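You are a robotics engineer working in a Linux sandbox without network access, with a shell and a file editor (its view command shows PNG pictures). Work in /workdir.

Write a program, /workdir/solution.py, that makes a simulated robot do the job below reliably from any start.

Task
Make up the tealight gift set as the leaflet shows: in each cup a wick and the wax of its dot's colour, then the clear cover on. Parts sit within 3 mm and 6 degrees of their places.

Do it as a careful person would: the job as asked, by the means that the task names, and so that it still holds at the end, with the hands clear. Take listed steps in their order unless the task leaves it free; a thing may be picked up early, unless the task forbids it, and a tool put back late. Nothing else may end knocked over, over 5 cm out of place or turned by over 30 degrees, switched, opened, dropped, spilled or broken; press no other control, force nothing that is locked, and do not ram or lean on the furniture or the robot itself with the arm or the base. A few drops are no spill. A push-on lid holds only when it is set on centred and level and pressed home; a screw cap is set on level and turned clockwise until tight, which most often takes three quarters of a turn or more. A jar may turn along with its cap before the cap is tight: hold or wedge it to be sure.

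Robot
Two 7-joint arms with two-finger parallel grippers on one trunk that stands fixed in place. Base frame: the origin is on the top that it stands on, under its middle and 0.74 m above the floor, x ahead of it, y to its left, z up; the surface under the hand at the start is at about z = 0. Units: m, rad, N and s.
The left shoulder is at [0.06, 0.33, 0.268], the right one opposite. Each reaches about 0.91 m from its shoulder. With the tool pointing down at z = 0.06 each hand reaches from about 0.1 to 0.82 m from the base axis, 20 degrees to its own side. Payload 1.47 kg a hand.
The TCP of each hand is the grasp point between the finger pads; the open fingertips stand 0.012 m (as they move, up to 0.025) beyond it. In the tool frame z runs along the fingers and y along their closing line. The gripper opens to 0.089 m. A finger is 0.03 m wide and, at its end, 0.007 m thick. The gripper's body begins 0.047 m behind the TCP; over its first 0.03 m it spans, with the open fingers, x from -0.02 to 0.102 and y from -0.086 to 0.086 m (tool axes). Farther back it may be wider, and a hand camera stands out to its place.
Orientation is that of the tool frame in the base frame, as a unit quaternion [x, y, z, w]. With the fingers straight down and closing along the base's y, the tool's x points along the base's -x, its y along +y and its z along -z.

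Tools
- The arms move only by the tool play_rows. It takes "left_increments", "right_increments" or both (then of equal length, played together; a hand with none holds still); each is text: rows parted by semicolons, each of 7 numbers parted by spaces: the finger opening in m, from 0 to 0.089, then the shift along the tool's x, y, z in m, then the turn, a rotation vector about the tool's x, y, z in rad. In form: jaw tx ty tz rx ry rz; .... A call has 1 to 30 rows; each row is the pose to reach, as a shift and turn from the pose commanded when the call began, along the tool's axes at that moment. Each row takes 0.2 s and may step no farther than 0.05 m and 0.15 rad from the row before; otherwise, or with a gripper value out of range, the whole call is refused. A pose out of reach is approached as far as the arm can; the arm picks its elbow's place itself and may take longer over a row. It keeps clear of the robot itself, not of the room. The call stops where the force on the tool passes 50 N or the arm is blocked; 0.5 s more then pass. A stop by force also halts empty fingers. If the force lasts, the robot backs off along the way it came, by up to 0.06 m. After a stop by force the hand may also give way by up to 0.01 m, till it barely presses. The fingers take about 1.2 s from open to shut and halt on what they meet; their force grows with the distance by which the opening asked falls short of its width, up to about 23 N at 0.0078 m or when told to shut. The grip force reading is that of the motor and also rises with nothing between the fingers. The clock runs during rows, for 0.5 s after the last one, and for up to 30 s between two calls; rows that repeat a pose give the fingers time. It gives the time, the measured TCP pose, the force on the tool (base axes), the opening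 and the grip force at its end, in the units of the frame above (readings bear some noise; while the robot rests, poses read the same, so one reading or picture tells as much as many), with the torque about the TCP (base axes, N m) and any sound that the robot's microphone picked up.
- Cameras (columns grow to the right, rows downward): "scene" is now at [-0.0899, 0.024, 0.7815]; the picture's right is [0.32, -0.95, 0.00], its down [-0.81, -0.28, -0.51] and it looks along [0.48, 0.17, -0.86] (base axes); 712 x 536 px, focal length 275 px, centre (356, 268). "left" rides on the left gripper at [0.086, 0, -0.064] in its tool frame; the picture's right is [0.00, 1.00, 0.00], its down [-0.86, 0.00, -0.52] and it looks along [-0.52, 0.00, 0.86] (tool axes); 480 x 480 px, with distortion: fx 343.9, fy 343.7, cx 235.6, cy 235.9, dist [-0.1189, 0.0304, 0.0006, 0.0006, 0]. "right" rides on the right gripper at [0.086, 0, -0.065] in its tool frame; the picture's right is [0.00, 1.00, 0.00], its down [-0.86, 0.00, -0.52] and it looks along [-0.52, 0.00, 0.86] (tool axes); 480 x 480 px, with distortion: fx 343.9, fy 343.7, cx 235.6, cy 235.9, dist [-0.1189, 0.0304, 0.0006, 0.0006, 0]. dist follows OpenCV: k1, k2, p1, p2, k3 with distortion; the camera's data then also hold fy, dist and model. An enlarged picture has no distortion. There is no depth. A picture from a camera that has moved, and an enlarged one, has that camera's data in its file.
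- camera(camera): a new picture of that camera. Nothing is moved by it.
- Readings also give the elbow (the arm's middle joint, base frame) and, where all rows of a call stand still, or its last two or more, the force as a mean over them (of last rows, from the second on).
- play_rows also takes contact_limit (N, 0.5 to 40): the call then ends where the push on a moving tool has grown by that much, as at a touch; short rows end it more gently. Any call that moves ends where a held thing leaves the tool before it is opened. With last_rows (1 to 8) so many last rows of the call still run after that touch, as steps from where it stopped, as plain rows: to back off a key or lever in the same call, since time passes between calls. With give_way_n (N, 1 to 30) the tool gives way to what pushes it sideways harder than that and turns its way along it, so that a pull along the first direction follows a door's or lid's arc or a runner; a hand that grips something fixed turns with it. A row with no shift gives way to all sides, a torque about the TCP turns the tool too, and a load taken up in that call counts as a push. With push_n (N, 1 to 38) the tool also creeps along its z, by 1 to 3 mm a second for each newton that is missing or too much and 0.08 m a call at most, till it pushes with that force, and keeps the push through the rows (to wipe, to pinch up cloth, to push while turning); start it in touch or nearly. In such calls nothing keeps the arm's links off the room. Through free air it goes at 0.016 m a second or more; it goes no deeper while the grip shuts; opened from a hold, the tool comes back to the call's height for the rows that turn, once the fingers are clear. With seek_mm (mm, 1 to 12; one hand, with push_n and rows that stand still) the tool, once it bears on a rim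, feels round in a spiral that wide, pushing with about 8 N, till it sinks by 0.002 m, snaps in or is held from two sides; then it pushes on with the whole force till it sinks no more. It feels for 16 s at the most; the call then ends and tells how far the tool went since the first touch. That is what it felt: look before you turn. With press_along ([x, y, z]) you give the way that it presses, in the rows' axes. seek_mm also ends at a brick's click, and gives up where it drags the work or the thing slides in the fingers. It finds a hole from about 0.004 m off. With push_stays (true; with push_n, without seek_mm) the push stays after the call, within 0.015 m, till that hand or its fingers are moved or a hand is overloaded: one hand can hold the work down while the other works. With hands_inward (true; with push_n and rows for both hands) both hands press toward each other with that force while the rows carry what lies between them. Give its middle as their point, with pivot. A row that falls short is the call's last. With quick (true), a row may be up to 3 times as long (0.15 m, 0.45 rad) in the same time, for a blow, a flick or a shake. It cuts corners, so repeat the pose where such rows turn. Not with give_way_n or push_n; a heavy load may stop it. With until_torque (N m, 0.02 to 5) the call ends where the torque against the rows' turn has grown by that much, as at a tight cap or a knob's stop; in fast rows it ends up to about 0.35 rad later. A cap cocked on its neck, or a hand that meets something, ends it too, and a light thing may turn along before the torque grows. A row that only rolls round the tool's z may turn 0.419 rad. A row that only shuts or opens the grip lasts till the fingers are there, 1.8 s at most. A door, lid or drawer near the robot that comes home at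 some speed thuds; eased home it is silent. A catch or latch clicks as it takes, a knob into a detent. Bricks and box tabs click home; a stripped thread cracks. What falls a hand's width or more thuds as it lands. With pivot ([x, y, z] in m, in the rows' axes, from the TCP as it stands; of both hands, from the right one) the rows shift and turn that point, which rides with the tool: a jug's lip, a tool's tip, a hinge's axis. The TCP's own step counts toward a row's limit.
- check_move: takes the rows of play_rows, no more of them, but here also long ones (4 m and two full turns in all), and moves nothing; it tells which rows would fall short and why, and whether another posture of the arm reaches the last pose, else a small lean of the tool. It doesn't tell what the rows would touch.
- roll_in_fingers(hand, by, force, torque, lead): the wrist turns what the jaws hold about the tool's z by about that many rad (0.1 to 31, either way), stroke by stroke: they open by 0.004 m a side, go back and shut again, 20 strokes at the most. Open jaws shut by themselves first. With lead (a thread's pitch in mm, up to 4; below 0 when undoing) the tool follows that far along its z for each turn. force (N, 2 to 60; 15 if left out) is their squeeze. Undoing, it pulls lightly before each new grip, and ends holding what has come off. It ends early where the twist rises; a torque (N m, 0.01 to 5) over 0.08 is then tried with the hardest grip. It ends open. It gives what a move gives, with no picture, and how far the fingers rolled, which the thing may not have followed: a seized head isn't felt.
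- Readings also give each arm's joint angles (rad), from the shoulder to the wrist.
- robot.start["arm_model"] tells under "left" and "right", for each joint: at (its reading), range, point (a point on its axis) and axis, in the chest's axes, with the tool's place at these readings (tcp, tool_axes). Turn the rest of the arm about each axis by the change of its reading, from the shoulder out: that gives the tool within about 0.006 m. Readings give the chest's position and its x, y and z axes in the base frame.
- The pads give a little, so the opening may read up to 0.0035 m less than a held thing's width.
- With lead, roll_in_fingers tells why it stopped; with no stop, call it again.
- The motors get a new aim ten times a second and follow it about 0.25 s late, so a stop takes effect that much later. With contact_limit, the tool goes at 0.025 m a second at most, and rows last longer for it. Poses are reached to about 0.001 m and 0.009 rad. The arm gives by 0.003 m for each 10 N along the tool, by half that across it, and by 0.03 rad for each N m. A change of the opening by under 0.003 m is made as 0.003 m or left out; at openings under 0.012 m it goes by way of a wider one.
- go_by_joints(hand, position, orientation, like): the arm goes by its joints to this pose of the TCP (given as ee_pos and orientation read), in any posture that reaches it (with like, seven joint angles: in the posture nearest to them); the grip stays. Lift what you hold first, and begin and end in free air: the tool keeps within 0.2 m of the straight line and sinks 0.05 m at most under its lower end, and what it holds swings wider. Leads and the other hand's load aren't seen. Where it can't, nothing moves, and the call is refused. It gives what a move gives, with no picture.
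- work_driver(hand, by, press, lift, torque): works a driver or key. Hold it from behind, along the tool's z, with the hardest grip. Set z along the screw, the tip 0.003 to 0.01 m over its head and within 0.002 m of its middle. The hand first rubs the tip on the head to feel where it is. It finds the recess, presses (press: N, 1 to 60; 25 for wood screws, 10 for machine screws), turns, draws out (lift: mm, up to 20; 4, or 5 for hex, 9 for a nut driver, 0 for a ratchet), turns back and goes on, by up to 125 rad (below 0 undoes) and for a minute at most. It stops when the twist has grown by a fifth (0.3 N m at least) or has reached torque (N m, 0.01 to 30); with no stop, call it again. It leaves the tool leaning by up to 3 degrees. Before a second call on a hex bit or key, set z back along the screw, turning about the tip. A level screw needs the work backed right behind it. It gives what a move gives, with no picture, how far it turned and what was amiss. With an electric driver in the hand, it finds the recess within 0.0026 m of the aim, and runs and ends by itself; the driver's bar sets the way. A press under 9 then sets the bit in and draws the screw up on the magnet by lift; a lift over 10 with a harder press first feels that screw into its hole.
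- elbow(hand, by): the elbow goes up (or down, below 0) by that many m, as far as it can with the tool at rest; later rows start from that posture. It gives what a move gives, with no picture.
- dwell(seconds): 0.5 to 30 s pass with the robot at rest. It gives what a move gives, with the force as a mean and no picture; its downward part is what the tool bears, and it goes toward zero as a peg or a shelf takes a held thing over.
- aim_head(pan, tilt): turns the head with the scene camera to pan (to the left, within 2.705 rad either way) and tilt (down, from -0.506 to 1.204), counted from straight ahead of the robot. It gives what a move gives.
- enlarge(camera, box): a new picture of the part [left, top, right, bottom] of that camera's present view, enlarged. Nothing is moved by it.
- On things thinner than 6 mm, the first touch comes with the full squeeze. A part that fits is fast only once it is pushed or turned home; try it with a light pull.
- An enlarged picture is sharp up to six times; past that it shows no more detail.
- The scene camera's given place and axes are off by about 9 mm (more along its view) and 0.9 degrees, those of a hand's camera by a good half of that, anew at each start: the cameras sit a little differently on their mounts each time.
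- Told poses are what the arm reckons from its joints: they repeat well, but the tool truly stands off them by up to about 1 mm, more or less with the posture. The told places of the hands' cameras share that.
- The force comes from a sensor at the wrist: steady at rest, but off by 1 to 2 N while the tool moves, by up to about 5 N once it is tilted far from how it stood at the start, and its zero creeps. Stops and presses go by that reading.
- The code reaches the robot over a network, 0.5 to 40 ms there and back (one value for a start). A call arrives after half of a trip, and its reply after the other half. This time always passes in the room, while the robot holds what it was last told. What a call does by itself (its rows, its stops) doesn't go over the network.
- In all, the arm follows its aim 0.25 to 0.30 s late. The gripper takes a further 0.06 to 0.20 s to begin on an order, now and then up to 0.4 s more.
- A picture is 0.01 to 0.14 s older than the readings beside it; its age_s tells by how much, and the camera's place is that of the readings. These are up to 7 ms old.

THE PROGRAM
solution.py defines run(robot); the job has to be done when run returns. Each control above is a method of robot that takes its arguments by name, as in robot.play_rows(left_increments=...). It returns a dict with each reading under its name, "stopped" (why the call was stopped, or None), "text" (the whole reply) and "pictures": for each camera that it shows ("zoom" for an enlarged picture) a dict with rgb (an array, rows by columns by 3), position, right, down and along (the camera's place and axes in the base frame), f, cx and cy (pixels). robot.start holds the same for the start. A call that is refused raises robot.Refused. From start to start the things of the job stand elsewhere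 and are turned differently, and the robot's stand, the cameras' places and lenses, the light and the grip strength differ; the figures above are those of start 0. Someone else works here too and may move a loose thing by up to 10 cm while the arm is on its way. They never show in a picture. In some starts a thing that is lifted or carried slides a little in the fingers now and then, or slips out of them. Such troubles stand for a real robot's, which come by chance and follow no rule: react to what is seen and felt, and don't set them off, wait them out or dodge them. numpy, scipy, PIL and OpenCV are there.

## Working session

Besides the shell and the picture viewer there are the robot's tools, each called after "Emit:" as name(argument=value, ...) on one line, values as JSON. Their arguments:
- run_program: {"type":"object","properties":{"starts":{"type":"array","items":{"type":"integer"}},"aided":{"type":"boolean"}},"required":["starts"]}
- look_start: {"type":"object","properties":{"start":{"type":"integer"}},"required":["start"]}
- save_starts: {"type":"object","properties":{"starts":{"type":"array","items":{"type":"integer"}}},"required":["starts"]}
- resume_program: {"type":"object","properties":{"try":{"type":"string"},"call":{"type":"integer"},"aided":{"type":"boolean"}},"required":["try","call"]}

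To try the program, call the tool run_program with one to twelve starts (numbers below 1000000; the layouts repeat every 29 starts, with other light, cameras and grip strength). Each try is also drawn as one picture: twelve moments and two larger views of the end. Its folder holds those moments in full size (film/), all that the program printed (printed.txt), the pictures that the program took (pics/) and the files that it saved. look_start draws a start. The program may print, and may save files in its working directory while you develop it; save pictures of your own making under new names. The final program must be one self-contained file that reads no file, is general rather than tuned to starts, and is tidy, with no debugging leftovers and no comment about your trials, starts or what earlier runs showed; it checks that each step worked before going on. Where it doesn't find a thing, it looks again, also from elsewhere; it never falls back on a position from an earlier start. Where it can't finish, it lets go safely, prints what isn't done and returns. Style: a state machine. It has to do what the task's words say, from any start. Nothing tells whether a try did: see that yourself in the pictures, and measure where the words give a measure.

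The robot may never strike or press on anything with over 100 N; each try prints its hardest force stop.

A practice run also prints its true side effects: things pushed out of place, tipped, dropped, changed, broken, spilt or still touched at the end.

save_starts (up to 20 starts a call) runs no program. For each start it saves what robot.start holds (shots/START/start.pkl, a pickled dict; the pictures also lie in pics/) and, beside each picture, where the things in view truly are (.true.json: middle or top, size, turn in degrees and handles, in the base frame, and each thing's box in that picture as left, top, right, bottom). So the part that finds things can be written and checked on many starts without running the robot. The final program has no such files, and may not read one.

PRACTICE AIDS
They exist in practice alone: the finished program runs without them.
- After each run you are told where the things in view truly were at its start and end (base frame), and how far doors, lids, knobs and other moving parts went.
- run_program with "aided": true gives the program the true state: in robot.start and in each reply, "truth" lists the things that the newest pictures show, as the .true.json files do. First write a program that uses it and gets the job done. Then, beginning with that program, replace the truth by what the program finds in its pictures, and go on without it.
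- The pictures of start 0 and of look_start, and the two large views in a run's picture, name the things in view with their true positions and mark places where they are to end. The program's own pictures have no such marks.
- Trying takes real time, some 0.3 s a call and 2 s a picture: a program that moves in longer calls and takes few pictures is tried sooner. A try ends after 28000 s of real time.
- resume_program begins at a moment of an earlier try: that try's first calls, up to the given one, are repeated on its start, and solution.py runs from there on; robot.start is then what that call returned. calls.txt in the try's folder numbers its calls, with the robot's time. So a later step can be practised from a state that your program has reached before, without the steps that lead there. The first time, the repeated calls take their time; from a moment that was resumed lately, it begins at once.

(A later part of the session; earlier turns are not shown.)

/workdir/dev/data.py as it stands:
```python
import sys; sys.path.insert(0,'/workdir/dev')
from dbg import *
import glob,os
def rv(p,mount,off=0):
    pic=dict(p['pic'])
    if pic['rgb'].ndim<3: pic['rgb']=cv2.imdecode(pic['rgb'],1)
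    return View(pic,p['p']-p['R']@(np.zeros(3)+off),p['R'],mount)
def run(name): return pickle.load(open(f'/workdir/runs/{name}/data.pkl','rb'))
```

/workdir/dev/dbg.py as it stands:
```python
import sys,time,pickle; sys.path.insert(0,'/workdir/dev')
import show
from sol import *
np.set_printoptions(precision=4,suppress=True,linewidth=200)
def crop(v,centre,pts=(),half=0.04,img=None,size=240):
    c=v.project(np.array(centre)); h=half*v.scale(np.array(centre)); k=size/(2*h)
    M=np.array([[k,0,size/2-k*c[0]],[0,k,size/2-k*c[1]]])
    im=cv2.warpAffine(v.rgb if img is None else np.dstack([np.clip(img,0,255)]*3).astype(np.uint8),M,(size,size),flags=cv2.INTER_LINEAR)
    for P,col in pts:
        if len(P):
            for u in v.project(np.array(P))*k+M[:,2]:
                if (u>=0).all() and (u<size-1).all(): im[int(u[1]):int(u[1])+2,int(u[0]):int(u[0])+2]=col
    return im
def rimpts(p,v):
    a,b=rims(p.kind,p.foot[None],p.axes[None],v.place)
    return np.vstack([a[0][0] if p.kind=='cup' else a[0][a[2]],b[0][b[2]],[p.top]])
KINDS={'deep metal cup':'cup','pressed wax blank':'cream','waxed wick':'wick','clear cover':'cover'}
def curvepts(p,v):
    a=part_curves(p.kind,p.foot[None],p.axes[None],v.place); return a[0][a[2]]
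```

View /workdir/dev/m.png

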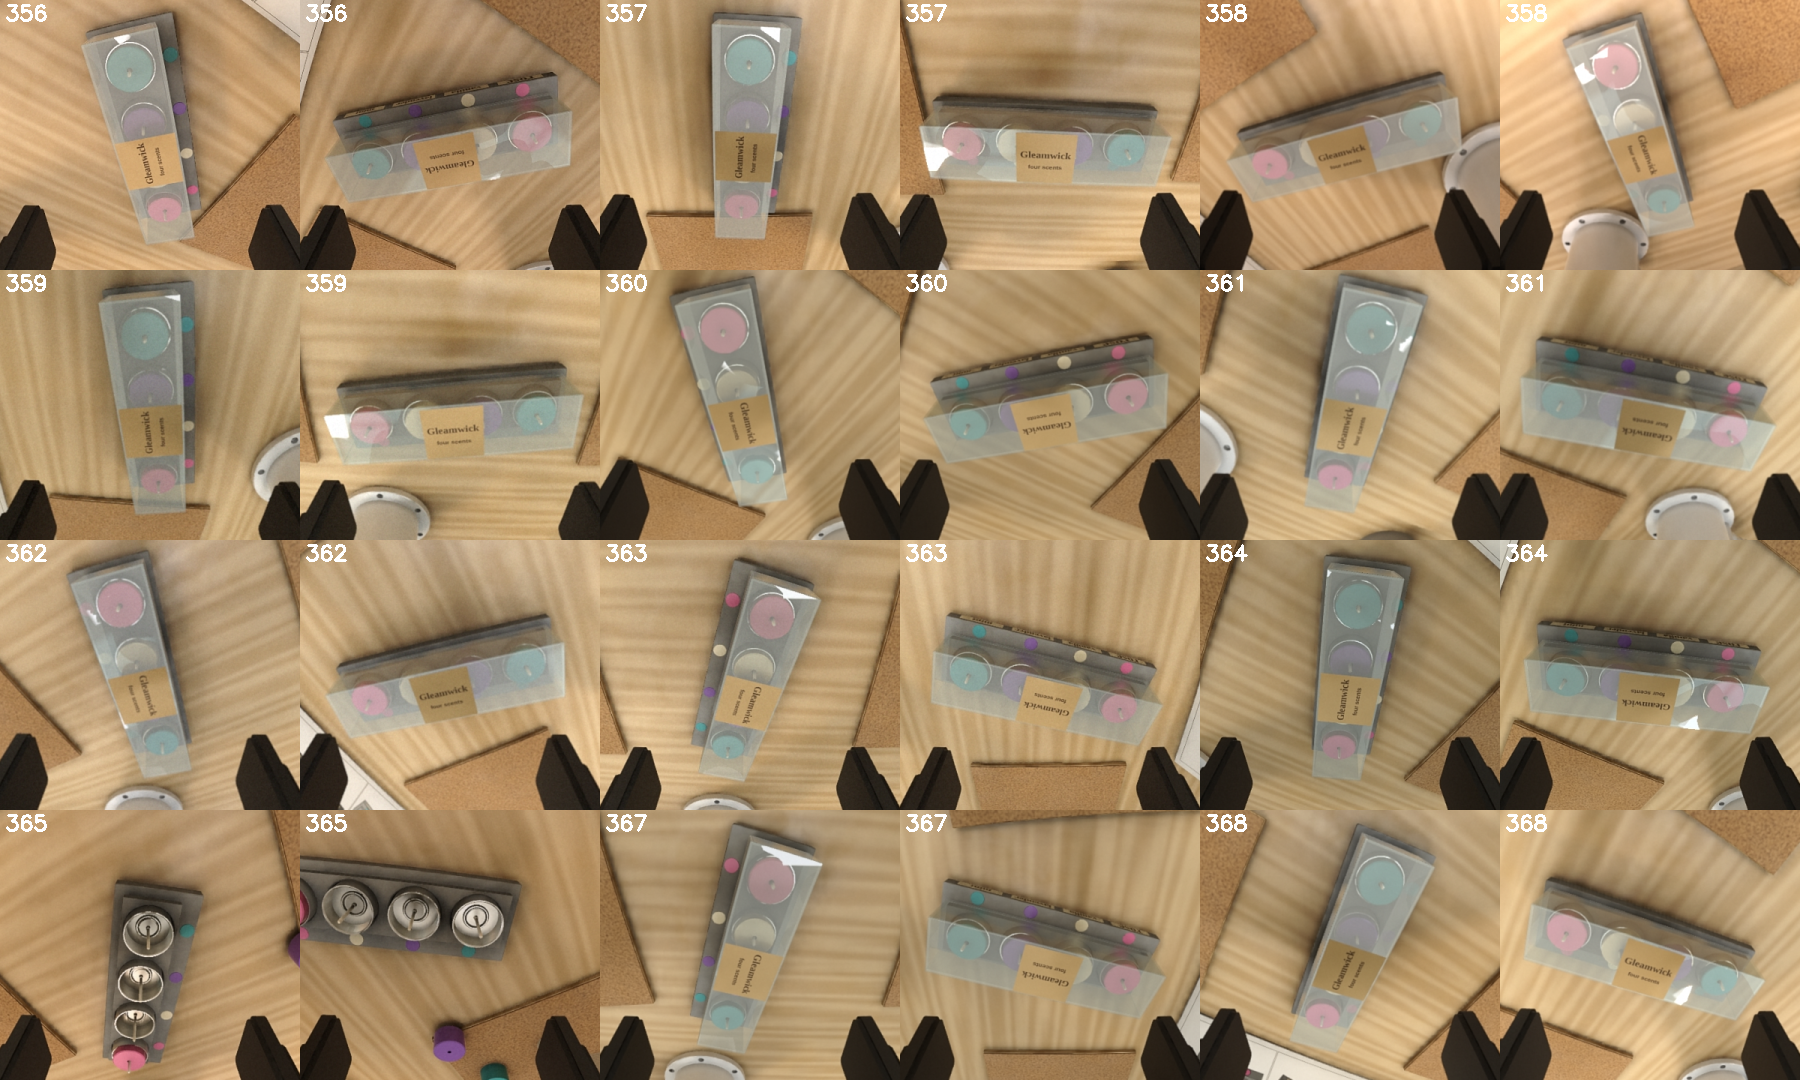

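```bash
cd /workdir; ls runs | tail -30; cat runs/039_start365/printed.txt; cat dev/raw.py; ls runs/039_start365 runs/039_start365/pics | head -150
```

```text
037_start338
037_start339
037_start340
037_start341
037_start342
037_start343
038_start344
038_start345
038_start346
038_start347
038_start348
038_start349
038_start350
038_start351
038_start352
038_start353
038_start354
038_start366
039_start356
039_start357
039_start358
039_start359
039_start360
039_start361
039_start362
039_start363
039_start364
039_start365
039_start367
039_start368
the cup at the pink dot: the part has been moved
the wax at the cream dot: the move was cut short
the wax at the cream dot: no such part is in sight
the wax at the cream dot: no such part is in sight
the wax at the cream dot: no such part is in sight
the wax at the cream dot: no such part is in sight
the wax at the cream dot: no such part is in sight
the wax at the cream dot: no such part is in sight
the wax at the cream dot: no such part is in sight
the wax at the cream dot: no such part is in sight
the wax at the cream dot: no such part is in sight
the wax at the cream dot: no such part is in sight
the wax at the cream dot: no such part is in sight
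the wax at the cream dot: no such part is in sight
Not done: the wax at the cream dot, the wax at the purple dot, the wax at the teal dot, the cover.
from data import *
import json,re
def rawviews(name,mount=None):
    out={}
    for f in sorted(glob.glob(f'/workdir/runs/{name}/pics/*_left.json'),key=lambda f:int(re.findall(r'(\d+)_left',f)[0])):
        n=int(re.findall(r'(\d+)_left',f)[0]); j=json.load(open(f)); out[n]=(f,j)
    return out
def toview(f,j,mount):
    A=np.array([j['right'],j['down'],j['along']]).T; R=A@CAMERA_AXES.T; R=Rotation.from_matrix(R).as_matrix()
    pic=dict(j); pic['rgb']=cv2.imread(f.replace('json','png'))[...,::-1].copy()
    return View(pic,np.array(j['position'])-R@CAMERA_PLACE,R,mount)
def sweeps(name):
    P=rawviews(name); S=[]; last=None
    for i,(n,(f,j)) in enumerate(P.items()):
        if abs(j['position'][2]-0.29)<0.004 and abs(j['along'][0])<0.03 and j['along'][2]<-0.98:
            if last is None or i-last>1: S.append([])
            S[-1].append((n,f,j)); last=i
    return S
def rawmount(name):
    P=rawviews(name); mount=np.zeros(6); S=sweeps(name)[0]
    z=min((f for f in glob.glob(f'/workdir/runs/{name}/pics/*_zoom.json')),key=lambda f:int(re.findall(r'(\d+)_zoom',f)[0])); nz=int(re.findall(r'(\d+)_zoom',z)[0])
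    V=[toview(f,j,mount) for n,f,j in S]; pose=find_holder(V)
    views=[v for v in V if holder_guesses(v)]+[toview(f,j,mount) for n,(f,j) in P.items() if S[-1][0]<n<nz]
    fv=toview(z,json.load(open(z)),mount); R=fv.told_axes@CAMERA_AXES.T
    fv=fv.within(fv.told_place-R@CAMERA_PLACE,R).whole()
    holder,share=calibrate(views,fv,0.04,mount,pose)
    return mount,np.r_[holder,0],share
runs/039_start365:
calls.txt
film
film.png
pics
printed.txt
solution.py

runs/039_start365/pics:
000_left.json
000_left.png
000_right.json
000_right.png
000_scene.json
000_scene.png
012_left.json
012_left.png
016_left.json
016_left.png
019_left.json
019_left.png
023_left.json
023_left.png
026_left.json
026_left.png
030_left.json
030_left.png
033_left.json
033_left.png
037_left.json
037_left.png
040_left.json
040_left.png
044_left.json
044_left.png
048_left.json
048_left.png
051_left.json
051_left.png
055_left.json
055_left.png
060_left.json
060_left.png
065_left.json
065_left.png
068_zoom.json
068_zoom.png
074_left.json
074_left.png
075_zoom.json
075_zoom.png
079_left.json
079_left.png
080_zoom.json
080_zoom.png
083_left.json
083_left.png
084_zoom.json
084_zoom.png
088_left.json
088_left.png
089_zoom.json
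089_zoom.png
095_left.json
095_left.png
1002_left.json
1002_left.png
1003_zoom.json
1003_zoom.png
1006_left.json
1006_left.png
1007_zoom.json
1007_zoom.png
1010_left.json
1010_left.png
1011_zoom.json
1011_zoom.png
1014_left.json
1014_left.png
1015_zoom.json
1015_zoom.png
1018_left.json
1018_left.png
1019_zoom.json
1019_zoom.png
1022_left.json
1022_left.png
1023_zoom.json
1023_zoom.png
1026_left.json
1026_left.png
1027_zoom.json
1027_zoom.png
1031_left.json
1031_left.png
1034_left.json
1034_left.png
1037_left.json
1037_left.png
1040_left.json
1040_left.png
1046_left.json
1046_left.png
1049_left.json
1049_left.png
1052_left.json
1052_left.png
1055_left.json
1055_left.png
1058_left.json
1058_left.png
1061_left.json
1061_left.png
1064_left.json
1064_left.png
1067_left.json
1067_left.png
1070_left.json
1070_left.png
1073_left.json
1073_left.png
1077_left.json
1077_left.png
1078_zoom.json
1078_zoom.png
107_left.json
107_left.png
1081_left.json
1081_left.png
1082_zoom.json
1082_zoom.png
1085_left.json
1085_left.png
1086_zoom.json
1086_zoom.png
1089_left.json
1089_left.png
1090_zoom.json
1090_zoom.png
1093_left.json
1093_left.png
1094_zoom.json
1094_zoom.png
1097_left.json
1097_left.png
1098_zoom.json
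1098_zoom.png
1101_left.json
1101_left.png
1102_zoom.json
```

```bash
cd /workdir; cat dev/z.py; cat dev/data.py; wc -l runs/039_start365/calls.txt; grep -n -i -E "stop|left the|slip" runs/039_start365/calls.txt | cut -c1-220 | head -20; head -c 1200 runs/039_start365/calls.txt; wc -l src/*
```

```text
import sys,glob,cv2,numpy as np
run,size=sys.argv[1],int(sys.argv[2]); out=[]
for n in sys.argv[3:]:
    f=glob.glob(f'/workdir/runs/{run}/pics/{int(n):03d}_*.png')[0]
    im=cv2.resize(cv2.imread(f),(size,size),interpolation=cv2.INTER_AREA); cv2.putText(im,n,(5,20),0,0.7,(255,255,255),2); out.append(im)
k=1500//size
while len(out)%k: out.append(0*out[0])
cv2.imwrite('m.png',np.vstack([np.hstack(out[i:i+k]) for i in range(0,len(out),k)]))
import sys; sys.path.insert(0,'/workdir/dev')
from dbg import *
import glob,os
def rv(p,mount,off=0):
    pic=dict(p['pic'])
    if pic['rgb'].ndim<3: pic['rgb']=cv2.imdecode(pic['rgb'],1)
    return View(pic,p['p']-p['R']@(np.zeros(3)+off),p['R'],mount)
def run(name): return pickle.load(open(f'/workdir/runs/{name}/data.pkl','rb'))
1454 runs/039_start365/calls.txt
1 0.9 s elbow
2 2.6 s play_rows
3 4.4 s go_by_joints
4 5.3 s play_rows
5 6.3 s play_rows
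6 11.4 s play_rows
7 12.1 s play_rows
8 13.1 s play_rows
9 14.1 s dwell
10 14.1 s camera
11 15.8 s play_rows
12 16.8 s dwell
13 16.8 s camera
14 20.0 s play_rows
15 21.0 s dwell
16 21.0 s camera
17 22.8 s play_rows
18 23.8 s dwell
19 23.8 s camera
20 26.7 s play_rows
21 27.7 s dwell
22 27.7 s camera
23 30.7 s play_rows
24 31.7 s dwell
25 31.7 s camera
26 34.7 s play_rows
27 35.7 s dwell
28 35.7 s camera
29 38.6 s play_rows
30 39.6 s dwell
31 39.6 s camera
32 42.6 s play_rows
33 43.6 s dwell
34 43.6 s camera
35 46.6 s play_rows
36 47.6 s dwell
37 47.6 s camera
38 56.6 s play_rows
39 57.6 s dwell
40 57.6 s camera
41 59.8 s play_rows
42 60.8 s dwell
43 60.8 s camera
44 65.0 s play_rows
45 66.0 s dwell
46 66.0 s camera
47 70.0 s play_rows
48 71.2 s elbow
49 72.2 s dwell
50 72.2 s camera
51 74.2 s play_rows
52 75.4 s elbow
53 76.4 s dwell
54 76.4 s camera
55 77.9 s play_rows
56 78.8 s play_rows
57 78.8 s enlarge
58 112.0 s play_rows
59 113.5 s play_rows
60 114.4 s play_rows
61 115.4 s dwell
62 115.4 s camera
63 115.5 s enlarge
64 120.9 s play_rows
65 121.9 s dwell
66 121.9 s camera
67 122.0 s enlarg   168 src/a_head.py
   205 src/b_view.py
   123 src/c_holder.py
   197 src/d_parts.py
   169 src/e_edges.py
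    83 src/f_wicks.py
   260 src/g_room.py
   160 src/k_arm.py
   366 src/l_plan.py
   592 src/m_machine.py
  2323 total
```

```bash
cd /workdir; grep -n -E "^(def|class) |^    def " solution.py
```

```text
41:def unit(v):
45:def wrap(angle):
49:def rot(axis, angle):
55:def turn(rotvec):
59:def grid(*ranges):
63:def circle(centre, radius, count):
69:def segment(a, b, count):
74:def rectangle(half_x, y0, y1, z):
79:def join(curves):
83:def frame_of(pose):
89:def placed(pose, points):
94:def local(pose, points):
99:def upright_along(axis):
105:def tilted(tilts, count):
112:class Part:
120:    def up(self):
124:    def tilt(self):
128:    def top(self):
132:    def middle(self):
136:    def lowest(self):
139:    def shifted(self, by):
142:    def flipped(self):
145:    def out_of(self, place, axes):
149:    def into(self, place, axes):
153:def hull_points(part):
163:def foot_height(kind, axes):
178:class View:
181:    def __init__(self, picture, place, axes, mount):
190:    def place(self):
194:    def axes(self):
197:    def within(self, place, axes):
203:    def above(self, level):
209:    def without(self, points):
216:    def past(self, solids):
225:    def whole(self):
232:    def tones(self):
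238:    def warmth(self):
242:    def tint(self):
247:    def light(self):
251:    def paleness(self):
255:    def hues(self):
258:    def project(self, points):
270:    def on_level(self, pixels, z):
277:    def scale(self, point):
282:    def table_scale(self):
285:    def box_round(self, point, radius):
291:    def shows(self, pixels):
295:    def open(self):
302:def round_kernel(size):
306:def hue_of(tones):
313:def sample(image, pixels):
326:def normals(view, points, tangents):
333:def nearest_edges(view, points, tangents, reach):
348:def fit_edges(views, curves, guess, reaches, stiffness):
382:def coloured_dots(view):
395:def holder_likeness(view, pose):
410:def holder_guesses(view):
423:def find_holder(views):
427:    def support(guess):
434:def holder_curves(empty):
440:def track_holder(views, pose, empty, reach=0.0025):
447:    def curves(x, _):
453:def follow_holder(views, pose, empty):
461:def finger_curves(opening):
469:def calibrate(views, fingers, opening, mount, pose):
481:    def dot_misses(x):
486:    def curves(x, view):
506:def table_cells(area, step=MAP_STEP):
511:def flatten(view, image, cells, z):
517:def mosaic(views, images, cells, z, wanted=True):
530:def peaks(scores, cells, spacing, least, count):
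539:def evidence(view, kind):
546:def round_spots(views, kind, area, count):
566:def rims(kind, feet, axes, eye, count=24):
578:def outline_contrast(view, image, kind, feet, axes, gap):
597:def hole_darkness(view, feet, axes):
606:def blotchiness(views, part):
617:def colour_at(views, point):
624:def has_colour(views, part):
628:def identified(views, part):
638:def afloat(kind, feet, axes):
644:def climb(kind, score, feet, axes, rounds, pivot=0.7):
658:def resting(kind, spot, reach, step, axes, pivot):
666:def facing_views(views, spot):
673:def fit_round(views, kind, spot):
680:    def score(feet, axes, gap):
698:def stem_outline(feet, up, eye):
716:def cover_outline(feet, axes, eye):
724:def part_curves(kind, feet, axes, eye):
729:    def posed(curve, visible=True):
759:def join_rows(curves):
763:def edge_contrast(view, kind, feet, axes, gap):
773:def nudged(part, x, pivot):
779:def refine(views, part, reaches, stiffness):
781:    def curves(x, view):
789:def edge_likeness(views, kind, feet, axes, gap):
794:def refit(views, guess, shift, twist):
796:    def score(feet, axes, gap):
808:def toppled(views, kind, spot):
815:def perched(views, kind, holder, taken):
833:def level_shift(view, part, reach):
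843:def fit_held(view, expected):
845:    def scores(feet, axes, gap):
856:    def best_of(starts):
867:def pale_detail(view, width):
872:def wick_guesses(views, area, count, taken):
903:def wick_contrast(view, feet, axes, gap):
925:def wick_likeness(views, feet, axes, gap):
930:def fit_wick(views, guess):
936:    def score(feet, axes, gap):
957:def outside(*excess):
962:def slab(pose, half_x, half_y, top):
964:    def distance(points):
970:def tent(pose):
972:    def distance(points):
979:def basket_wall(u, v):
983:def tub(pose):
985:    def distance(points):
992:def best_matches(image, cells, weights, reach, count):
1007:def leaflet_weights(u, v):
1012:def rim_weights(u, v):
1017:def polish(score, pose, reach, steps=2):
1028:def all_placed(poses, points):
1032:def step_across(views, images, poses, inner, outer):
1045:def loop(half_x, half_y, z, grow, corner=0.0):
1051:def flat_pose(part):
1055:def haze_contrast(view, feet, axes, gap):
1065:def label_contrast(view, feet, axes, gap):
1067:    def pixels(half):
1078:def ink_side(views, cover):
1085:def fit_cover(views, guess):
1091:    def score(feet, axes, gap):
1097:    def search(feet, axes, sizes):
1100:    def rolled(box, rolls):
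1116:def cover_guesses(views, area, taken):
1118:    def weights(labelled, u, v):
1133:def wood_tones(views):
1138:def find_boards(views, wood):
1152:def distance_to(part, points):
1164:def find_obstacles(views, wood, known, poses):
1174:    def unexplained(images, z):
1179:    def leaflet_score(poses):
1182:    def rim_score(poses):
1186:    def add(solid, score, guesses, reach):
1201:    def others(points):
1214:def pointing(yaw, lean=0.0):
1219:def fingertip(opening):
1224:def postures_between(a, b, shares):
1231:class Kinematics:
1234:    def __init__(self, start, hand):
1248:    def forward(self, joints):
1258:    def postures(self, place, axes):
1283:    def strain(self, q):
1290:    def best(self, place, axes):
1299:class Arm:
1302:    def __init__(self, robot, hand):
1307:    def read(self, reply):
1313:    def easy_joints(self):
1320:    def raise_elbow(self):
1326:    def row_to(self, place, axes):
1329:    def play(self, rows, **options):
1333:    def pressing(self, force):
1337:    def glide(self, place, axes=None, step=0.025, **options):
1343:    def shift(self, by, **options):
1346:    def follow(self, places, axes):
1356:    def grip(self, opening):
1361:    def swing(self, joints):
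1374:def hand_spheres(opening):
1388:def part_spheres(part):
1395:def columns(points):
1399:def walls(points):
1403:def unexplored(points):
1409:class Scene:
1418:    def parts(self):
1421:    def empty_pockets(self):
1424:    def to_holder(self, points):
1429:    def sunk(self, part):
1436:    def to_ground(self, points):
1439:    def known(self, without=None):
1444:    def room(self, points, without=None):
1448:    def crowding(self, spheres, places, axes, scale, without=None):
1461:    def free_spots(self):
1485:def approach_opening(kind):
1489:def release_opening(kind):
1493:def endwise(grip):
1498:def pinch_width(grip):
1502:def round_grips(kind):
1521:def cover_grips():
1530:def grips(part):
1536:def spun(part):
1547:class Pose:
1555:class Planner:
1558:    def __init__(self, arm, scene):
1561:    def forearm_cost(self, joints):
1567:    def easiest(self, places, axes, costs, bound=MOST_COST):
1582:    def holding(self, poses, grip, opening, lift=0.0, without=None):
1598:    def seating(self, seat, grip, bound=MOST_COST):
1606:    def hovering(self, pose, seat, grip, spheres):
1620:    def rests(self, part):
1639:    def setting_down(self, rests, grip, bound=MOST_COST):
1643:    def picking(self, part, seat):
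1659:    def dragging(self, cover, dip):
1672:    def viewpoint(self, point, spheres, earlier=(), distance=0.2, yaws=None, leans=(0.0, 0.3, -0.25)):
1687:    def beside(self, pose, shift):
1694:    def route(self, goal, spheres):
1721:    def path(self, route):
1746:class Setback(Exception):
1749:    def __init__(self, trouble, then=None):
1754:def require(condition, trouble, then=None):
1759:def settled(part):
1767:def squeezed(part):
1780:def lowered(views, level):
1785:def on_holder(part):
1789:def measure(views, guess):
1802:def measure_pale(views, guess):
1811:def measure_seated(views, seat):
1822:def sits_well(part, seat):
1826:def candidates(views, kind, area, taken, level=0.0):
1838:class Machine:
1841:    def __init__(self, robot):
1849:    def run(self):
1864:    def describe(self, step):
1869:    def kind(self, step):
1872:    def seat(self, step):
1877:    def load(self):
1881:    def spheres(self, opening=None):
1887:    def snap(self, box=None):
1897:    def snap_between_fingers(self, box):
1900:    def moved(self, ran):
1903:    def rise(self):
1910:    def travel(self, goal):
1927:    def view_from(self, pose):
1933:    def look(self, point, distance=0.2, details=(), yaws=None):
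1942:    def closely(self, guess):
1961:    def has_hold(self):
1964:    def measure_held(self, view):
1972:    def let_go(self):
1978:    def is_new(self, part):
1987:    def adopt(self, finds):
1993:    def confirm(self, guesses, looks):
2008:    def wicks_in(self, views, area):
2013:    def taken(self, points):
2016:    def taken_by_parts(self, points):
2019:    def missing(self, kind):
2023:    def map_obstacles(self):
2029:    def examine(self, pocket):
2053:    def make_room(self):
2062:    def survey(self):
2086:    def calibrate(self):
2108:    def inspect(self):
2114:    def take_stock(self):
2130:    def search_holder(self):
2143:    def choose(self):
2156:    def locate(self):
2165:    def grasp(self):
2190:    def drag(self):
2206:    def carry(self):
2219:    def insert(self):
2253:    def verify(self):
2261:    def set_down(self):
2278:    def recover(self, then):
2291:    def finish(self):
2299:def run(robot):
```

View /workdir/runs/039_start365/film.png

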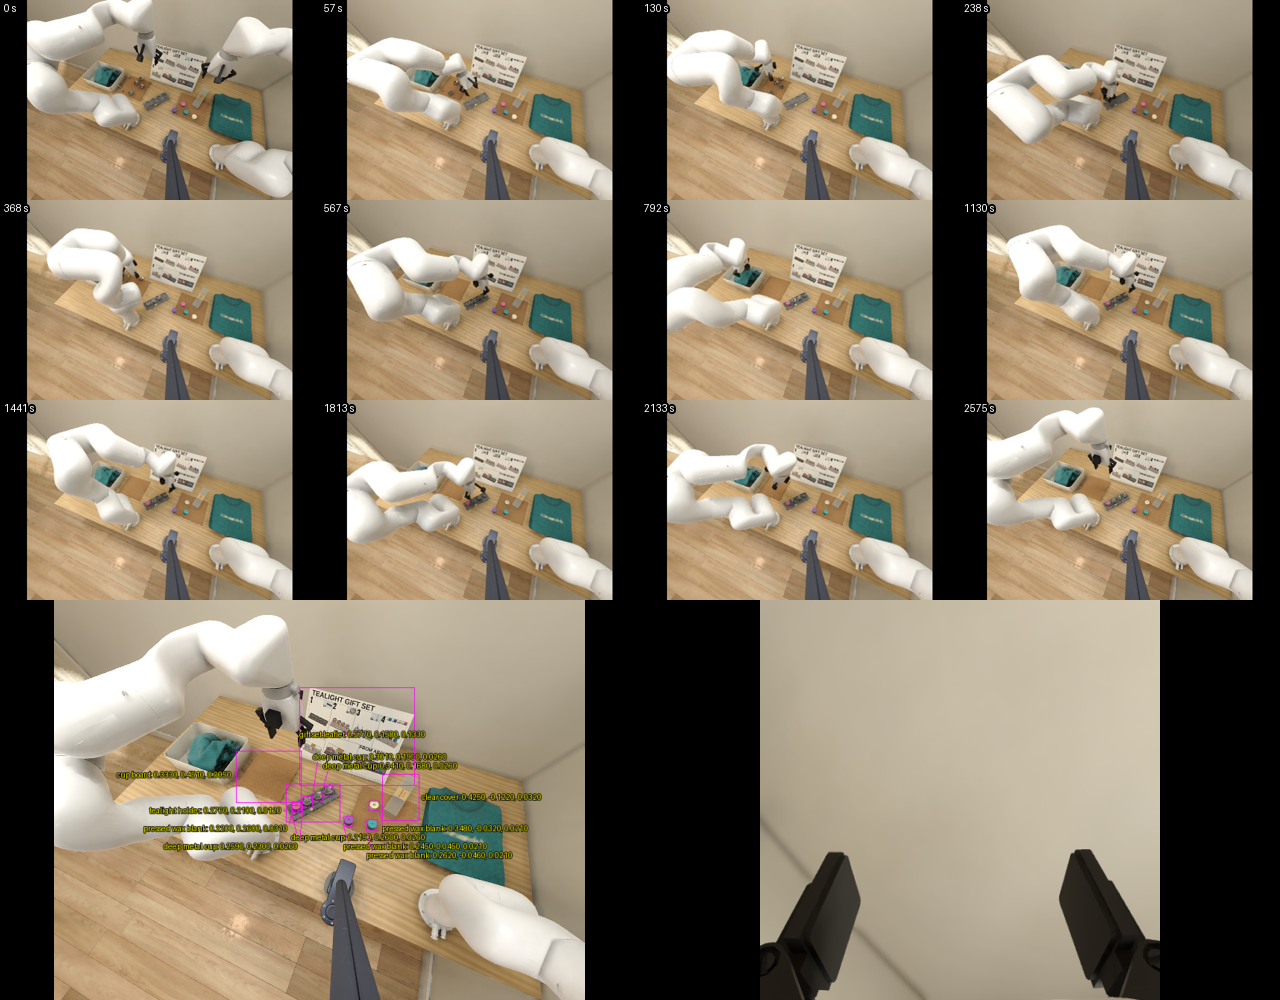

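```bash
cd /workdir; sed -n 1746,2300p solution.py
```

```text
class Setback(Exception):
    """Something didn't work out; once the hand is clear the machine goes on with the state `then`, or a new survey."""

    def __init__(self, trouble, then=None):
        super().__init__(trouble)
        self.then = then


def require(condition, trouble, then=None):
    if not condition:
        raise Setback(trouble, then)


def settled(part):
    """A measured part, set exactly upright or exactly on the table or a board where it nearly is."""
    if part.kind != "cover" and part.tilt < (0.25 if part.kind == "wick" else 0.2):
        part = replace(part, foot=part.middle - UP * SIZES[part.kind][1] / 2, axes=np.eye(3))
    gap = BOARD_TOP * (part.lowest > BOARD_TOP / 2) - part.lowest
    return part.shifted(UP * gap) if abs(gap) < 0.003 else part


def squeezed(part):
    """A part in the tool frame, as the closing pads leave it: centred between them and square to them."""
    height = SIZES[part.kind][1]
    if part.kind == "cover":
        face = part.axes[:, np.abs(part.axes[1]).argmax()]
        axes = turn(np.cross(face * np.sign(face[1]), [0, 1, 0])) @ part.axes
        return replace(part, foot=part.middle * [1, 0, 1] - axes[:, 2] * height / 2, axes=axes)
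    if endwise(part):
        return replace(part, foot=part.foot * [1, 0, 1], axes=rot("z", np.pi * (part.up[1] < 0)) @ ACROSS)
    axes = rot("y", np.arctan2(part.up[0], part.up[2])) @ rot("z", np.pi * (part.axes[1, 1] < 0))
    return replace(part, foot=part.top * [1, 0, 1] - axes[:, 2] * height, axes=axes)


def lowered(views, level):
    """Views in which what rests on a level appears to rest on the table."""
    return [view.within(UP * level, np.eye(3)) for view in views]


def on_holder(part):
    return part.lowest > BOARD_TOP + 0.003


def measure(views, guess):
    """A loose part near a guess, as the views show it."""
    level = (guess.lowest - BOARD_TOP / 2) * on_holder(guess)
    views, guess = lowered(views, level), guess.shifted(-UP * level)
    if guess.kind == "cover":
        part = fit_cover(views, guess)
    elif guess.kind == "wick":
        part = fit_wick(views, guess)
    else:
        part = identified(views, fit_round(views, guess.kind, guess.middle[:2]))
    return settled(part.shifted(UP * level))


def measure_pale(views, guess):
    """A cup or the cream wax near a guess, by its edges alone: their tone doesn't stand out from the holder's."""
    part = guess
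    for shift, twist in ((0.005, 0.3), (0.002, 0.1)):
        hidden = PLATFORM_TOP if on_holder(part) else -0.01
        part = identified(views, refit([view.above(hidden) for view in views], part, shift, twist))
    return replace(part, score=0.9 * part.score)


def measure_seated(views, seat):
    """The part that is on a seat, as the views show it; None if there is none."""
    hidden = SEAT_LEVEL["cup"] + SIZES["cup"][1] if seat.kind in WAXES else PLATFORM_TOP + 0.002
    least_score = {"cover": 0.34, "cup": 0.6}.get(seat.kind, 0.5)
    part = refit([view.above(hidden) for view in views], seat, 0.002, 0.02 if seat.kind == "cover" else 0.08)
    if seat.kind == "cup" and part.score < least_score:
        part = measure_pale(views, seat.shifted(UP * 0.005))
    bare_cup = seat.kind == "cream" and blotchiness(views, seat) > 0.07
    return part if part.score > least_score and has_colour(views, part) and not bare_cup else None


def sits_well(part, seat):
    return np.linalg.norm(part.middle - seat.middle) < 0.003 and part.tilt < (0.05 if seat.kind == "cover" else 0.08)


def candidates(views, kind, area, taken, level=0.0):
    """What may be loose parts of a kind within an area and on or just over a level, likeliest first."""
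    low = lowered(views, level)
    if kind == "cover":
        guesses = [Part(kind, *frame_of(pose)) for pose in cover_guesses(low, area, taken)]
    elif kind == "wick":
        guesses = wick_guesses(low, area, 14 if len(views) > 2 else 4, taken)
    else:
        guesses = [Part(kind, np.r_[spot, 0]) for spot in round_spots(low, kind, area, 3 if kind in WAXES[:3] else 10)]
    return sorted((measure(views, guess.shifted(UP * level)) for guess in guesses), key=lambda part: -part.score)


class Machine:
    """Each state is a method that does one thing, checks it and returns the next state."""

    def __init__(self, robot):
        self.robot, self.arm, self.scene = robot, Arm(robot, "left"), Scene()
        self.planner = Planner(self.arm, self.scene)
        self.mount, self.sweep, self.sweeps, self.looked_at = np.zeros(6), [], 0, []
        self.colours, self.steps, self.step, self.begun = None, [], None, set()
        self.part = self.held = self.goal = None
        self.setbacks, self.relays = Counter(), Counter()

    def run(self):
        state = self.make_room
        while state and self.setbacks[self.step] <= MOST_SETBACKS + 2:
            try:
                state = state()
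            except Exception as trouble:
                print(f"{self.describe(self.step)}: {trouble}")
                self.setbacks[self.step] += 1
                then = getattr(trouble, "then", None) or (self.survey if self.sweeps else self.make_room)
                state = partial(self.recover, then if self.setbacks[self.step] <= MOST_SETBACKS else self.finish)
        undone = [self.describe(step) for step in self.steps if step not in self.scene.seated]
        print("The gift set is made up." if self.steps and not undone else f"Not done: {', '.join(undone) or 'everything'}.")

    # ---- helpers

    def describe(self, step):
        if step is None:
            return "looking round"
        return "the cover" if step[0] == "cover" else f"the {step[0]} at the {self.colours[step[1]]} dot"

    def kind(self, step):
        return self.colours[step[1]] if step[0] == "wax" else step[0]

    def seat(self, step):
        """Where a step's part belongs."""
        along = 0 if step[0] == "cover" else POCKET_X[step[1]]
        return Part(self.kind(step), np.array([along, 0, SEAT_LEVEL[step[0]]])).out_of(*frame_of(self.scene.holder))

    def load(self):
        """The held part in the base frame."""
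        return self.held.out_of(self.arm.place, self.arm.axes)

    def spheres(self, opening=None):
        """The hand as it is, or at another opening while it is empty, and its load."""
        if self.held:
            return np.vstack([hand_spheres(self.arm.width), part_spheres(self.held)])
        return hand_spheres(opening or self.arm.width)

    def snap(self, box=None):
        """A view of the hand camera, or an enlarged one of a box of its picture."""
        if box:
            picture = self.robot.enlarge(camera="left", box=box)["pictures"]["zoom"]
        else:
            self.arm.read(self.robot.dwell(seconds=0.5))
            picture = self.robot.camera(camera="left")["pictures"]["left"]
        view = View(picture, self.arm.place, self.arm.axes, self.mount)
        return view.without(hull_points(self.load())) if self.held else view

    def snap_between_fingers(self, box):
        return self.snap(box).within(self.arm.place, self.arm.axes).whole()

    def moved(self, ran):
        require(ran, "the move was cut short")

    def rise(self):
        """Lifts the hand high over the middle of the table."""
        arm = self.arm
        self.moved(arm.shift(UP * max(0.2 - arm.place[2], 0)))
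        self.moved(arm.glide(np.array([np.clip(arm.place[0], 0.3, 0.36), min(arm.place[1], 0.65), 0.33])))
        arm.raise_elbow()

    def travel(self, goal):
        """Takes the hand to a pose on a clear way, after easing the arm where it has wound itself up."""
        require(goal.joints is not None, "no pose of the hand is clear and in reach")
        self.goal = goal
        self.arm.raise_elbow()
        if abs(self.arm.joints[2]) > TWISTED:
            self.rise()
            self.moved(self.arm.swing(self.arm.easy_joints()))
        route = self.planner.route(goal, self.spheres())
        if route is None:
            self.rise()
            route = self.planner.route(goal, self.spheres())
        require(route is not None, "there is no clear way")
        self.moved(self.arm.follow(*self.planner.path(route)))
        self.arm.raise_elbow()
        require(not self.held or self.has_hold(), "the part slipped out")

    def view_from(self, pose):
        self.travel(pose)
        if not self.held and self.arm.jaw < WIDE_OPEN:
            self.arm.grip(WIDE_OPEN)
        return self.snap()

    def look(self, point, distance=0.2, details=(), yaws=None):
        """Two views of a point from different sides, and for each of the details two enlarged ones."""
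        views, enlarged = [], [[] for _ in details]
        for _ in range(2):
            views.append(self.view_from(self.planner.viewpoint(point, self.spheres(WIDE_OPEN), views, distance, yaws)))
            for detail, pair in zip(details, enlarged):
                pair.append(self.snap(views[-1].box_round(detail, 0.036)))
        return views, enlarged

    def closely(self, guess):
        """A loose part near a guess as two views from close by show it, and those views."""
        sides = grid([0, np.pi], [0, -0.35, 0.35, -0.7, 0.7]).sum(1)
        if guess.kind == "cover":
            views = self.look(guess.middle, 0.25, yaws=flat_pose(guess)[2] - np.pi / 2 + sides)[0]
            return measure(views, guess), views
        ends = np.arctan2(guess.up[1], guess.up[0]) + sides if guess.kind != "wick" and np.sin(guess.tilt) > 0.9 else None
        views, (enlarged,) = self.look(guess.middle, details=[guess.middle], yaws=ends)
        found = measure(views, guess)
        if guess.kind == "wick":
            found = refit(enlarged, measure(enlarged, found), 0.002, 0.08)
            found.score = (found.score + wick_likeness(enlarged, found.foot[None], found.axes[None], 0.0007)[0]) / 2
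        elif guess.kind in PALE and (on_holder(guess) or found.score < 0.8):
            guesses = [guess] if on_holder(guess) else [guess, found, toppled(views, guess.kind, guess.middle[:2])]
            found = max((measure_pale(enlarged, part) for part in guesses), key=lambda part: part.score)
        else:
            found = replace(refit(views, found, 0.003, 0.2), score=found.score)
        return settled(found), views

    def has_hold(self):
        return abs(self.arm.width - pinch_width(self.held)) < (0.0017 if self.held.kind == "wick" else 0.002)

    def measure_held(self, view):
        """Measures anew how the part sits between the fingers, in an enlargement of the present view."""
        box = view.box_round(self.load().middle, 0.05 if self.held.kind == "cover" else 0.036)
        held = fit_held(self.snap_between_fingers(box), self.held)
        require(self.has_hold(), "the part slipped out")
        require(held.score > 0.5, "the part doesn't show clearly between the fingers", self.set_down)
        self.held = held

    def let_go(self):
        """Opens the fingers a little and draws them away, upward in their own plane."""
        self.arm.grip(release_opening(self.held.kind))
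        self.held, closing = None, self.arm.axes[:, 1]
        self.moved(self.arm.shift(0.05 * unit(UP - closing * closing[2])))

    def is_new(self, part):
        """Whether a find is neither a known part, nor a picture on something tall, nor a piece of the robot or the holder."""
        if columns(part.middle) < 0 or part.kind in PALE and self.scene.sunk(part):
            return False
        clear = min(solid(np.r_[part.middle[:2], 0.055]) for solid in self.scene.obstacles) > -0.01
        rivals = self.scene.loose + [other for other in self.scene.parts() if other.kind == part.kind]
        core = np.linspace(part.foot, part.top, 20)
        return clear and all(distance_to(other, part.middle) > 0.006 and distance_to(other, core).min() > 0 for other in rivals)

    def adopt(self, finds):
        """Adds the best of some finds to the loose parts, as far as they are sure, new and wanted."""
        for part in sorted(finds, key=lambda part: -part.score):
            if part.score > SURE[part.kind] and self.missing(part.kind) > 0 and self.is_new(part):
                self.scene.loose.append(part)

    def confirm(self, guesses, looks):
        """Looks closely at the likeliest guesses at missing parts, and round them for wicks; adopts what proves true."""
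        def visits(part, since=0):
            return sum(np.linalg.norm(part.middle - spot) < 0.012 for spot in self.looked_at[since:])

        earlier = len(self.looked_at)
        while guesses and len(self.looked_at) < earlier + looks:
            guesses.sort(key=lambda part: part.score - 0.15 * visits(part))
            guess = guesses.pop()
            if guess.score > FAINT and self.missing(guess.kind) > 0 and self.is_new(guess) and not visits(guess, earlier):
                found, views = self.closely(guess)
                self.looked_at.append(guess.middle)
                self.adopt([found])
                guesses += self.wicks_in(views, guess.middle[:2] + [[-0.09], [0.09]])

    def wicks_in(self, views, area):
        if self.missing("wick") <= 0:
            return []
        return candidates([view.past(self.scene.obstacles) for view in views], "wick", area, self.taken)

    def taken(self, points):
        return np.min([solid(points) - 0.003 for solid in self.scene.known()] + [solid(points) for solid in self.scene.obstacles], 0) < 0.001

    def taken_by_parts(self, points):
        return np.any([np.zeros(len(points))] + [distance_to(part, points) < 0.006 for part in self.scene.parts() if part.kind != "wick"], 0)

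    def missing(self, kind):
        wanted = sum(self.kind(step) == kind for step in self.steps if step not in self.scene.seated)
        return wanted - sum(part.kind == kind for part in self.scene.loose + [self.held] if part)

    def map_obstacles(self):
        wood, known = wood_tones(self.sweep), self.scene.known()
        self.scene.boards = find_boards(self.sweep, wood)
        self.scene.obstacles = find_obstacles(self.sweep, wood, lambda points: np.min([solid(points) for solid in known], 0),
                                              self.scene.obstacle_poses)

    def examine(self, pocket):
        """Looks at a pocket, or for None at the cover's seat, and records what sits there; a cup or wick that is askew counts as loose."""
        steps = [step for step in self.steps if step[1] == pocket and step[0] in self.begun]
        middle = self.seat(steps[-1]).middle
        views, enlarged = self.look(middle, 0.24) if pocket is None else self.look(middle, details=[middle])
        holder, share = follow_holder(views, self.scene.holder, [i for i in self.scene.empty_pockets() if i != pocket])
        if share > 0.3:
            self.scene.holder = holder
        self.scene.loose = [part for part in self.scene.loose if np.linalg.norm(part.middle - middle) > 0.02]
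        hidden = False
        for step in reversed(steps):
            seat = self.seat(step)
            part = seat if hidden else measure_seated(enlarged[0] if enlarged else views, seat)
            if part and step == self.step and part.kind == "cup":
                part = identified(views, part)
            self.scene.seated.pop(step, None)
            if part and sits_well(part, seat):
                self.scene.seated[step] = part.into(*frame_of(self.scene.holder))
                hidden |= part.kind in WAXES
            elif part and step[0] in ("cup", "wick") and part.score > SURE[part.kind]:
                self.scene.loose.append(part)

    # ---- states

    def make_room(self):
        """Parks the right arm high up and lifts the left hand over the table."""
        right = Arm(self.robot, "right")
        right.read(self.robot.elbow(hand="right", by=0.3))
        right.shift([-0.03, 0, 0.1])
        self.moved(right.swing(np.array([0.1, -0.6, 0, 1.6, 0, 0.9, np.clip(right.joints[6], -2.5, 2.5)])))
        self.rise()
        return self.survey

    def survey(self):
        """Sweeps the camera over the table, each time along another path, and finds the holder."""
        if self.held and self.held.kind == "cover":
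            self.set_down()
        axes = pointing(np.pi / 2 + np.pi * (self.sweeps // 2 % 2), 0.45)
        stations = [(0.38 - 0.11 * ((i + self.sweeps) % 2), y, 0.29) for i, y in enumerate(np.linspace(-0.2, 0.7, 10))]
        self.sweep, self.sweeps = [], self.sweeps + 1
        for station in stations[::1 if self.arm.place[1] < 0.25 else -1]:
            places = (station - axes @ CAMERA_PLACE)[None]
            pose = self.planner.easiest(places, axes[None], self.scene.crowding(self.spheres(WIDE_OPEN), places, axes[None], 0.01))
            if pose.joints is not None:
                self.sweep.append(self.view_from(pose))
        pose = find_holder(self.sweep)
        if self.colours is None:
            require(pose is not None, "the holder is not in sight")
            self.scene.holder = pose
            return self.calibrate
        guesses = [self.scene.holder] + ([] if pose is None else [np.r_[pose, 0]])
        fits = [follow_holder(facing_views(self.sweep, guess[:2]), guess, self.scene.empty_pockets()) for guess in guesses]
        holder, share = max(fits, key=lambda fit: fit[1])
        require(share > 0.33, "the holder is not in sight")
        self.scene.holder = holder
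        return self.inspect if self.begun else self.take_stock

    def calibrate(self):
        """Looks at the empty holder from all round, and at the fingers, to fit the camera's mount; reads the dots."""
        views = [view for view in self.sweep if holder_guesses(view)]
        self.map_obstacles()
        middle = placed(self.scene.holder, UP * 0.02)
        for yaw, lean in ((1.2, 0.5), (1.2, 0.0), (2.9, 0.1), (4.5, 0.0), (4.5, 0.5)):
            pose = self.planner.viewpoint(middle, self.spheres(WIDE_OPEN), (), 0.19, yaw + np.array([0, -0.4, 0.4]), lean + np.array([0, 0.3, -0.3]))
            if pose.joints is not None:
                views.append(self.view_from(pose))
        self.arm.grip(0.04)
        fingers = self.snap_between_fingers(views[-1].box_round(self.arm.place + 0.012 * self.arm.axes[:, 2], 0.042))
        mount = self.mount.copy()
        holder, share = calibrate(views, fingers, self.arm.width, self.mount, self.scene.holder)
        colours = [colour_at(views, dot) for dot in placed(holder, DOTS)]
        if share < 0.55 or set(colours) != set(WAXES):
            self.mount[:] = mount
            raise Setback("the holder and its dots don't read clearly")
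        self.scene.holder, self.colours = np.r_[holder, 0], colours
        pockets = np.argsort(columns(placed(holder, POCKETS))).tolist()
        self.steps = [*product(LAYERS, pockets), ("cover", None)]
        return self.take_stock

    def inspect(self):
        """Looks again at what has been assembled."""
        for pocket in [None] if "cover" in self.begun else range(4):
            self.examine(pocket)
        return self.take_stock

    def take_stock(self):
        """Finds the loose parts in the sweep; what it shows only faintly gets a closer look."""
        self.scene.loose, guesses = [part for part in self.scene.loose if part.kind == "wick" or on_holder(part)], []
        for kind in ("cover", *WAXES, "cup"):
            if self.missing(kind) > 0:
                guesses += [part for part in candidates(self.sweep, kind, WORK_AREA, self.taken)
                            if self.scene.to_holder(part.middle * [1, 1, 0]) > 0]
                self.adopt(part for part in guesses if part.kind == kind)
        self.map_obstacles()
        if self.held:
            return self.choose
        guesses += self.wicks_in(self.sweep, WORK_AREA)
        self.adopt(part for part in guesses if part.score > PLAIN_WICK)
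        self.confirm(guesses, 7)
        return self.search_holder if any(self.missing(kind) > 0 for kind in SIZES) else self.choose

    def search_holder(self):
        """Looks on and beside the holder for the parts that are still missing."""
        holder = self.scene.holder
        views = [view for x in (-0.05, 0.05) for view in self.look(placed(holder, [x, 0, 0.03]), 0.22)[0]]
        guesses = []
        for kind in (kind for kind in SIZES if self.missing(kind) > 0):
            for level in (0,) if kind in PALE else (0, 0.016, 0.028, 0.04):
                guesses += candidates(views, kind, holder[:2] + [[-0.14], [0.14]], lambda points: columns(points) < 0, level)
            if kind in PALE:
                guesses += [measure_pale(views, guess) for guess in perched(views, kind, holder, self.taken_by_parts)]
        self.confirm([part for part in guesses if part.score > 0.42], 3)
        return self.choose

    def choose(self):
        """Takes up the first step that isn't done, and a part for it; what has strayed onto the holder comes first."""
        self.step = next((step for step in self.steps if step not in self.scene.seated), None)
        if self.step is None:
            return self.finish
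        if self.held:
            return self.carry
        parts = [part for part in self.scene.loose if on_holder(part)]
        parts = parts or sorted((part for part in self.scene.loose if part.kind == self.kind(self.step)), key=lambda part: part.tilt)
        require(parts, "no such part is in sight")
        self.part = parts[self.setbacks[self.step] // 2 % len(parts)]
        return self.grasp if self.part.kind == "wick" and on_holder(self.part) else self.locate

    def locate(self):
        """Measures the chosen part from close by."""
        found = self.closely(self.part)[0]
        self.scene.loose.remove(self.part)
        require(found.score > SURE[found.kind], "the part is not where it was")
        self.scene.loose.append(found)
        self.part = found
        return self.grasp

    def grasp(self):
        """Takes the part and lifts it."""
        arm, part = self.arm, self.part
        pose = self.planner.picking(part, self.seat(self.step))
        require(pose.joints is not None, "there is no room to take the part", self.drag if part.kind == "cover" else None)
        arm.grip(approach_opening(part.kind))
        self.travel(self.planner.beside(pose, -APPROACH * pose.axes[:, 2]))
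        self.goal = pose
        shift, likeness = level_shift(self.snap(), part, 0.004)
        self.scene.loose.remove(part)
        require(likeness > (0.3 if part.kind == "cover" else 0.42), "the part has been moved")
        self.moved(arm.glide(pose.place + shift - 0.035 * pose.axes[:, 2], pose.axes))
        arm.glide(pose.place + shift, pose.axes, contact_limit=3)
        require(np.linalg.norm(arm.place - pose.place - shift) < 0.003, "the fingers met something")
        if part.kind == "wick" and part.tilt > 1.45 and not endwise(part.into(arm.place, arm.axes)):
            arm.shift(UP * -0.003, step=0.001, contact_limit=2.5)
        self.held = squeezed(part.shifted(shift).into(arm.place, arm.axes))
        arm.grip(max(pinch_width(self.held) - 0.005, 0))
        require(self.has_hold(), "the fingers missed the part")
        self.begun.add(self.step[0])
        self.moved(arm.shift(UP * 0.02))
        self.moved(arm.shift(-0.04 * arm.axes[:, 2]))
        require(self.has_hold(), "the part slipped out")
        return self.carry

    def drag(self):
        """Draws the cover clear of what it lies against: the shut fingers press on it, or dip into it if it lies on its label."""
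        arm, part = self.arm, self.part
        hollow = part.tilt > 2.4
        pose, way = self.planner.dragging(part, 0.02 * hollow)
        require(pose.joints is not None, "there is no room to draw the cover clear")
        arm.grip(0)
        self.travel(self.planner.beside(pose, UP * APPROACH))
        self.goal = pose
        self.moved(arm.glide(pose.place + UP * 0.03, pose.axes))
        arm.glide(pose.place - UP * 0.005, pose.axes, contact_limit=3)
        require(arm.place[2] < pose.place[2] + 0.008, "the fingers met something")
        arm.shift(way, step=0.004, **({"contact_limit": 6} if hollow else arm.pressing(4)))
        self.moved(arm.shift(UP * 0.06))
        return self.survey

    def carry(self):
        """Brings the held part over its seat, and measures both in the same place."""
        seat = self.seat(self.step)
        pose = self.planner.seating(seat, self.held)
        if pose.joints is None:
            return self.set_down
        view = self.view_from(self.planner.hovering(pose, seat, self.held, self.spheres()))
        holder, share = follow_holder([view], self.scene.holder, self.scene.empty_pockets())
        require(share > 0.4, "the holder has been moved")
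        self.scene.holder = holder
        self.measure_held(view)
        return self.insert

    def insert(self):
        """Lowers the held part onto its seat and lets go."""
        arm, seat, (entry, push, short) = self.arm, self.seat(self.step), INSERTION[self.step[0]]
        axes = upright_along(self.load().up).T @ arm.axes
        if seat.kind == "cover":
            axes = rot("z", wrap(2 * (self.scene.holder[2] - flat_pose(self.load())[2])) / 2) @ axes
        aim = place = seat.foot - axes @ self.held.foot
        fingers = hand_spheres(arm.width)
        short += max(PLATFORM_TOP - (place[2] + fingers[:, :3] @ axes[2] - fingers[:, 3]).min(), 0)
        if seat.kind in WAXES:
            tip = placed(self.scene.holder, self.scene.seated["wick", self.step[1]].top)
            aim = place + (tip - seat.foot) * [1, 1, 0]
        self.moved(arm.glide(aim + UP * (HOVER_LEVEL - seat.foot[2]), axes))
        for _ in range(2):
            self.moved(arm.glide(aim + UP * (entry + 0.005), axes, contact_limit=3))
        threaded = seat.kind not in WAXES or (arm.glide(aim + UP * (entry - 0.008), axes, step=0.003, contact_limit=push)
                                              and arm.glide(place + UP * (entry - 0.017), axes, step=0.003, contact_limit=push))
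        if threaded:
            arm.glide(place - UP * 0.002, axes, step=0.003, contact_limit=push)
        require(self.has_hold(), "the part slipped out")

        def stuck():
            return self.load().foot[2] - seat.foot[2] > short

        if stuck() and seat.kind in ("cup", "cover"):
            self.measure_held(self.snap())
            require(self.load().tilt < 0.08, "the part has swung in the fingers", self.carry)
            for easing in ({"give_way_n": 2}, {"seek_mm": 4})[:1 + self.setbacks[self.step] // 2]:
                if stuck():
                    arm.play(np.zeros((6, 6)), **arm.pressing(8), **easing)
        require(self.has_hold() and not stuck(), "the part doesn't go in", (self.carry, self.set_down)[self.setbacks[self.step] % 2])
        self.let_go()
        return self.verify

    def verify(self):
        """Checks that the part sits on its seat."""
        self.examine(self.step[1])
        askew = any(on_holder(part) for part in self.scene.loose)
        require(self.step in self.scene.seated, "the part doesn't sit right", self.choose if askew else None)
        self.planner.shunned.clear()
        return self.choose

    def set_down(self):
        """Leaves the held part on a free spot, from where it can be taken anew."""
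        pose = self.planner.setting_down(self.planner.rests(self.load()), self.held)
        require(pose.joints is not None, "there is no room to set the part down")
        self.travel(self.planner.beside(pose, UP * 0.05))
        self.moved(self.arm.glide(pose.place + UP * 0.012, pose.axes))
        self.arm.glide(pose.place - UP * 0.008, pose.axes, step=0.002, contact_limit=2)
        part = self.held.out_of(pose.place, pose.axes)
        self.let_go()
        if part.kind != "cover" and part.tilt < 0.8:
            part = Part(part.kind, np.r_[part.foot[:2], part.lowest])
        self.scene.loose.append(part)
        self.part = part
        self.relays[self.step] += 1
        require(self.relays[self.step] <= MOST_RELAYS, "the part can't be taken so that it goes on its seat", self.finish)
        return self.locate if self.step and part.kind == self.kind(self.step) else self.choose

    def recover(self, then):
        """Gets the hand clear after a setback."""
        if self.goal:
            self.planner.shunned.append(self.goal)
        if self.held and not self.has_hold():
            self.held, then = None, then if then == self.finish else self.survey
        if not self.held:
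            self.arm.grip(min(max(self.arm.jaw, self.arm.width + 0.008), WIDE_OPEN))
        if self.arm.place[2] < 0.1:
            self.arm.shift(UP * 0.03)
            self.arm.shift(UP * 0.01 - 0.03 * self.arm.axes[:, 2])
        return then

    def finish(self):
        """Sets down what is still held and takes the hand away."""
        if self.held:
            self.set_down()
        places, axes = np.array([[0.3, 0.3, 0.32]]), pointing(np.pi)[None]
        self.travel(self.planner.easiest(places, axes, np.zeros(1)))


def run(robot):
    Machine(robot).run()
```

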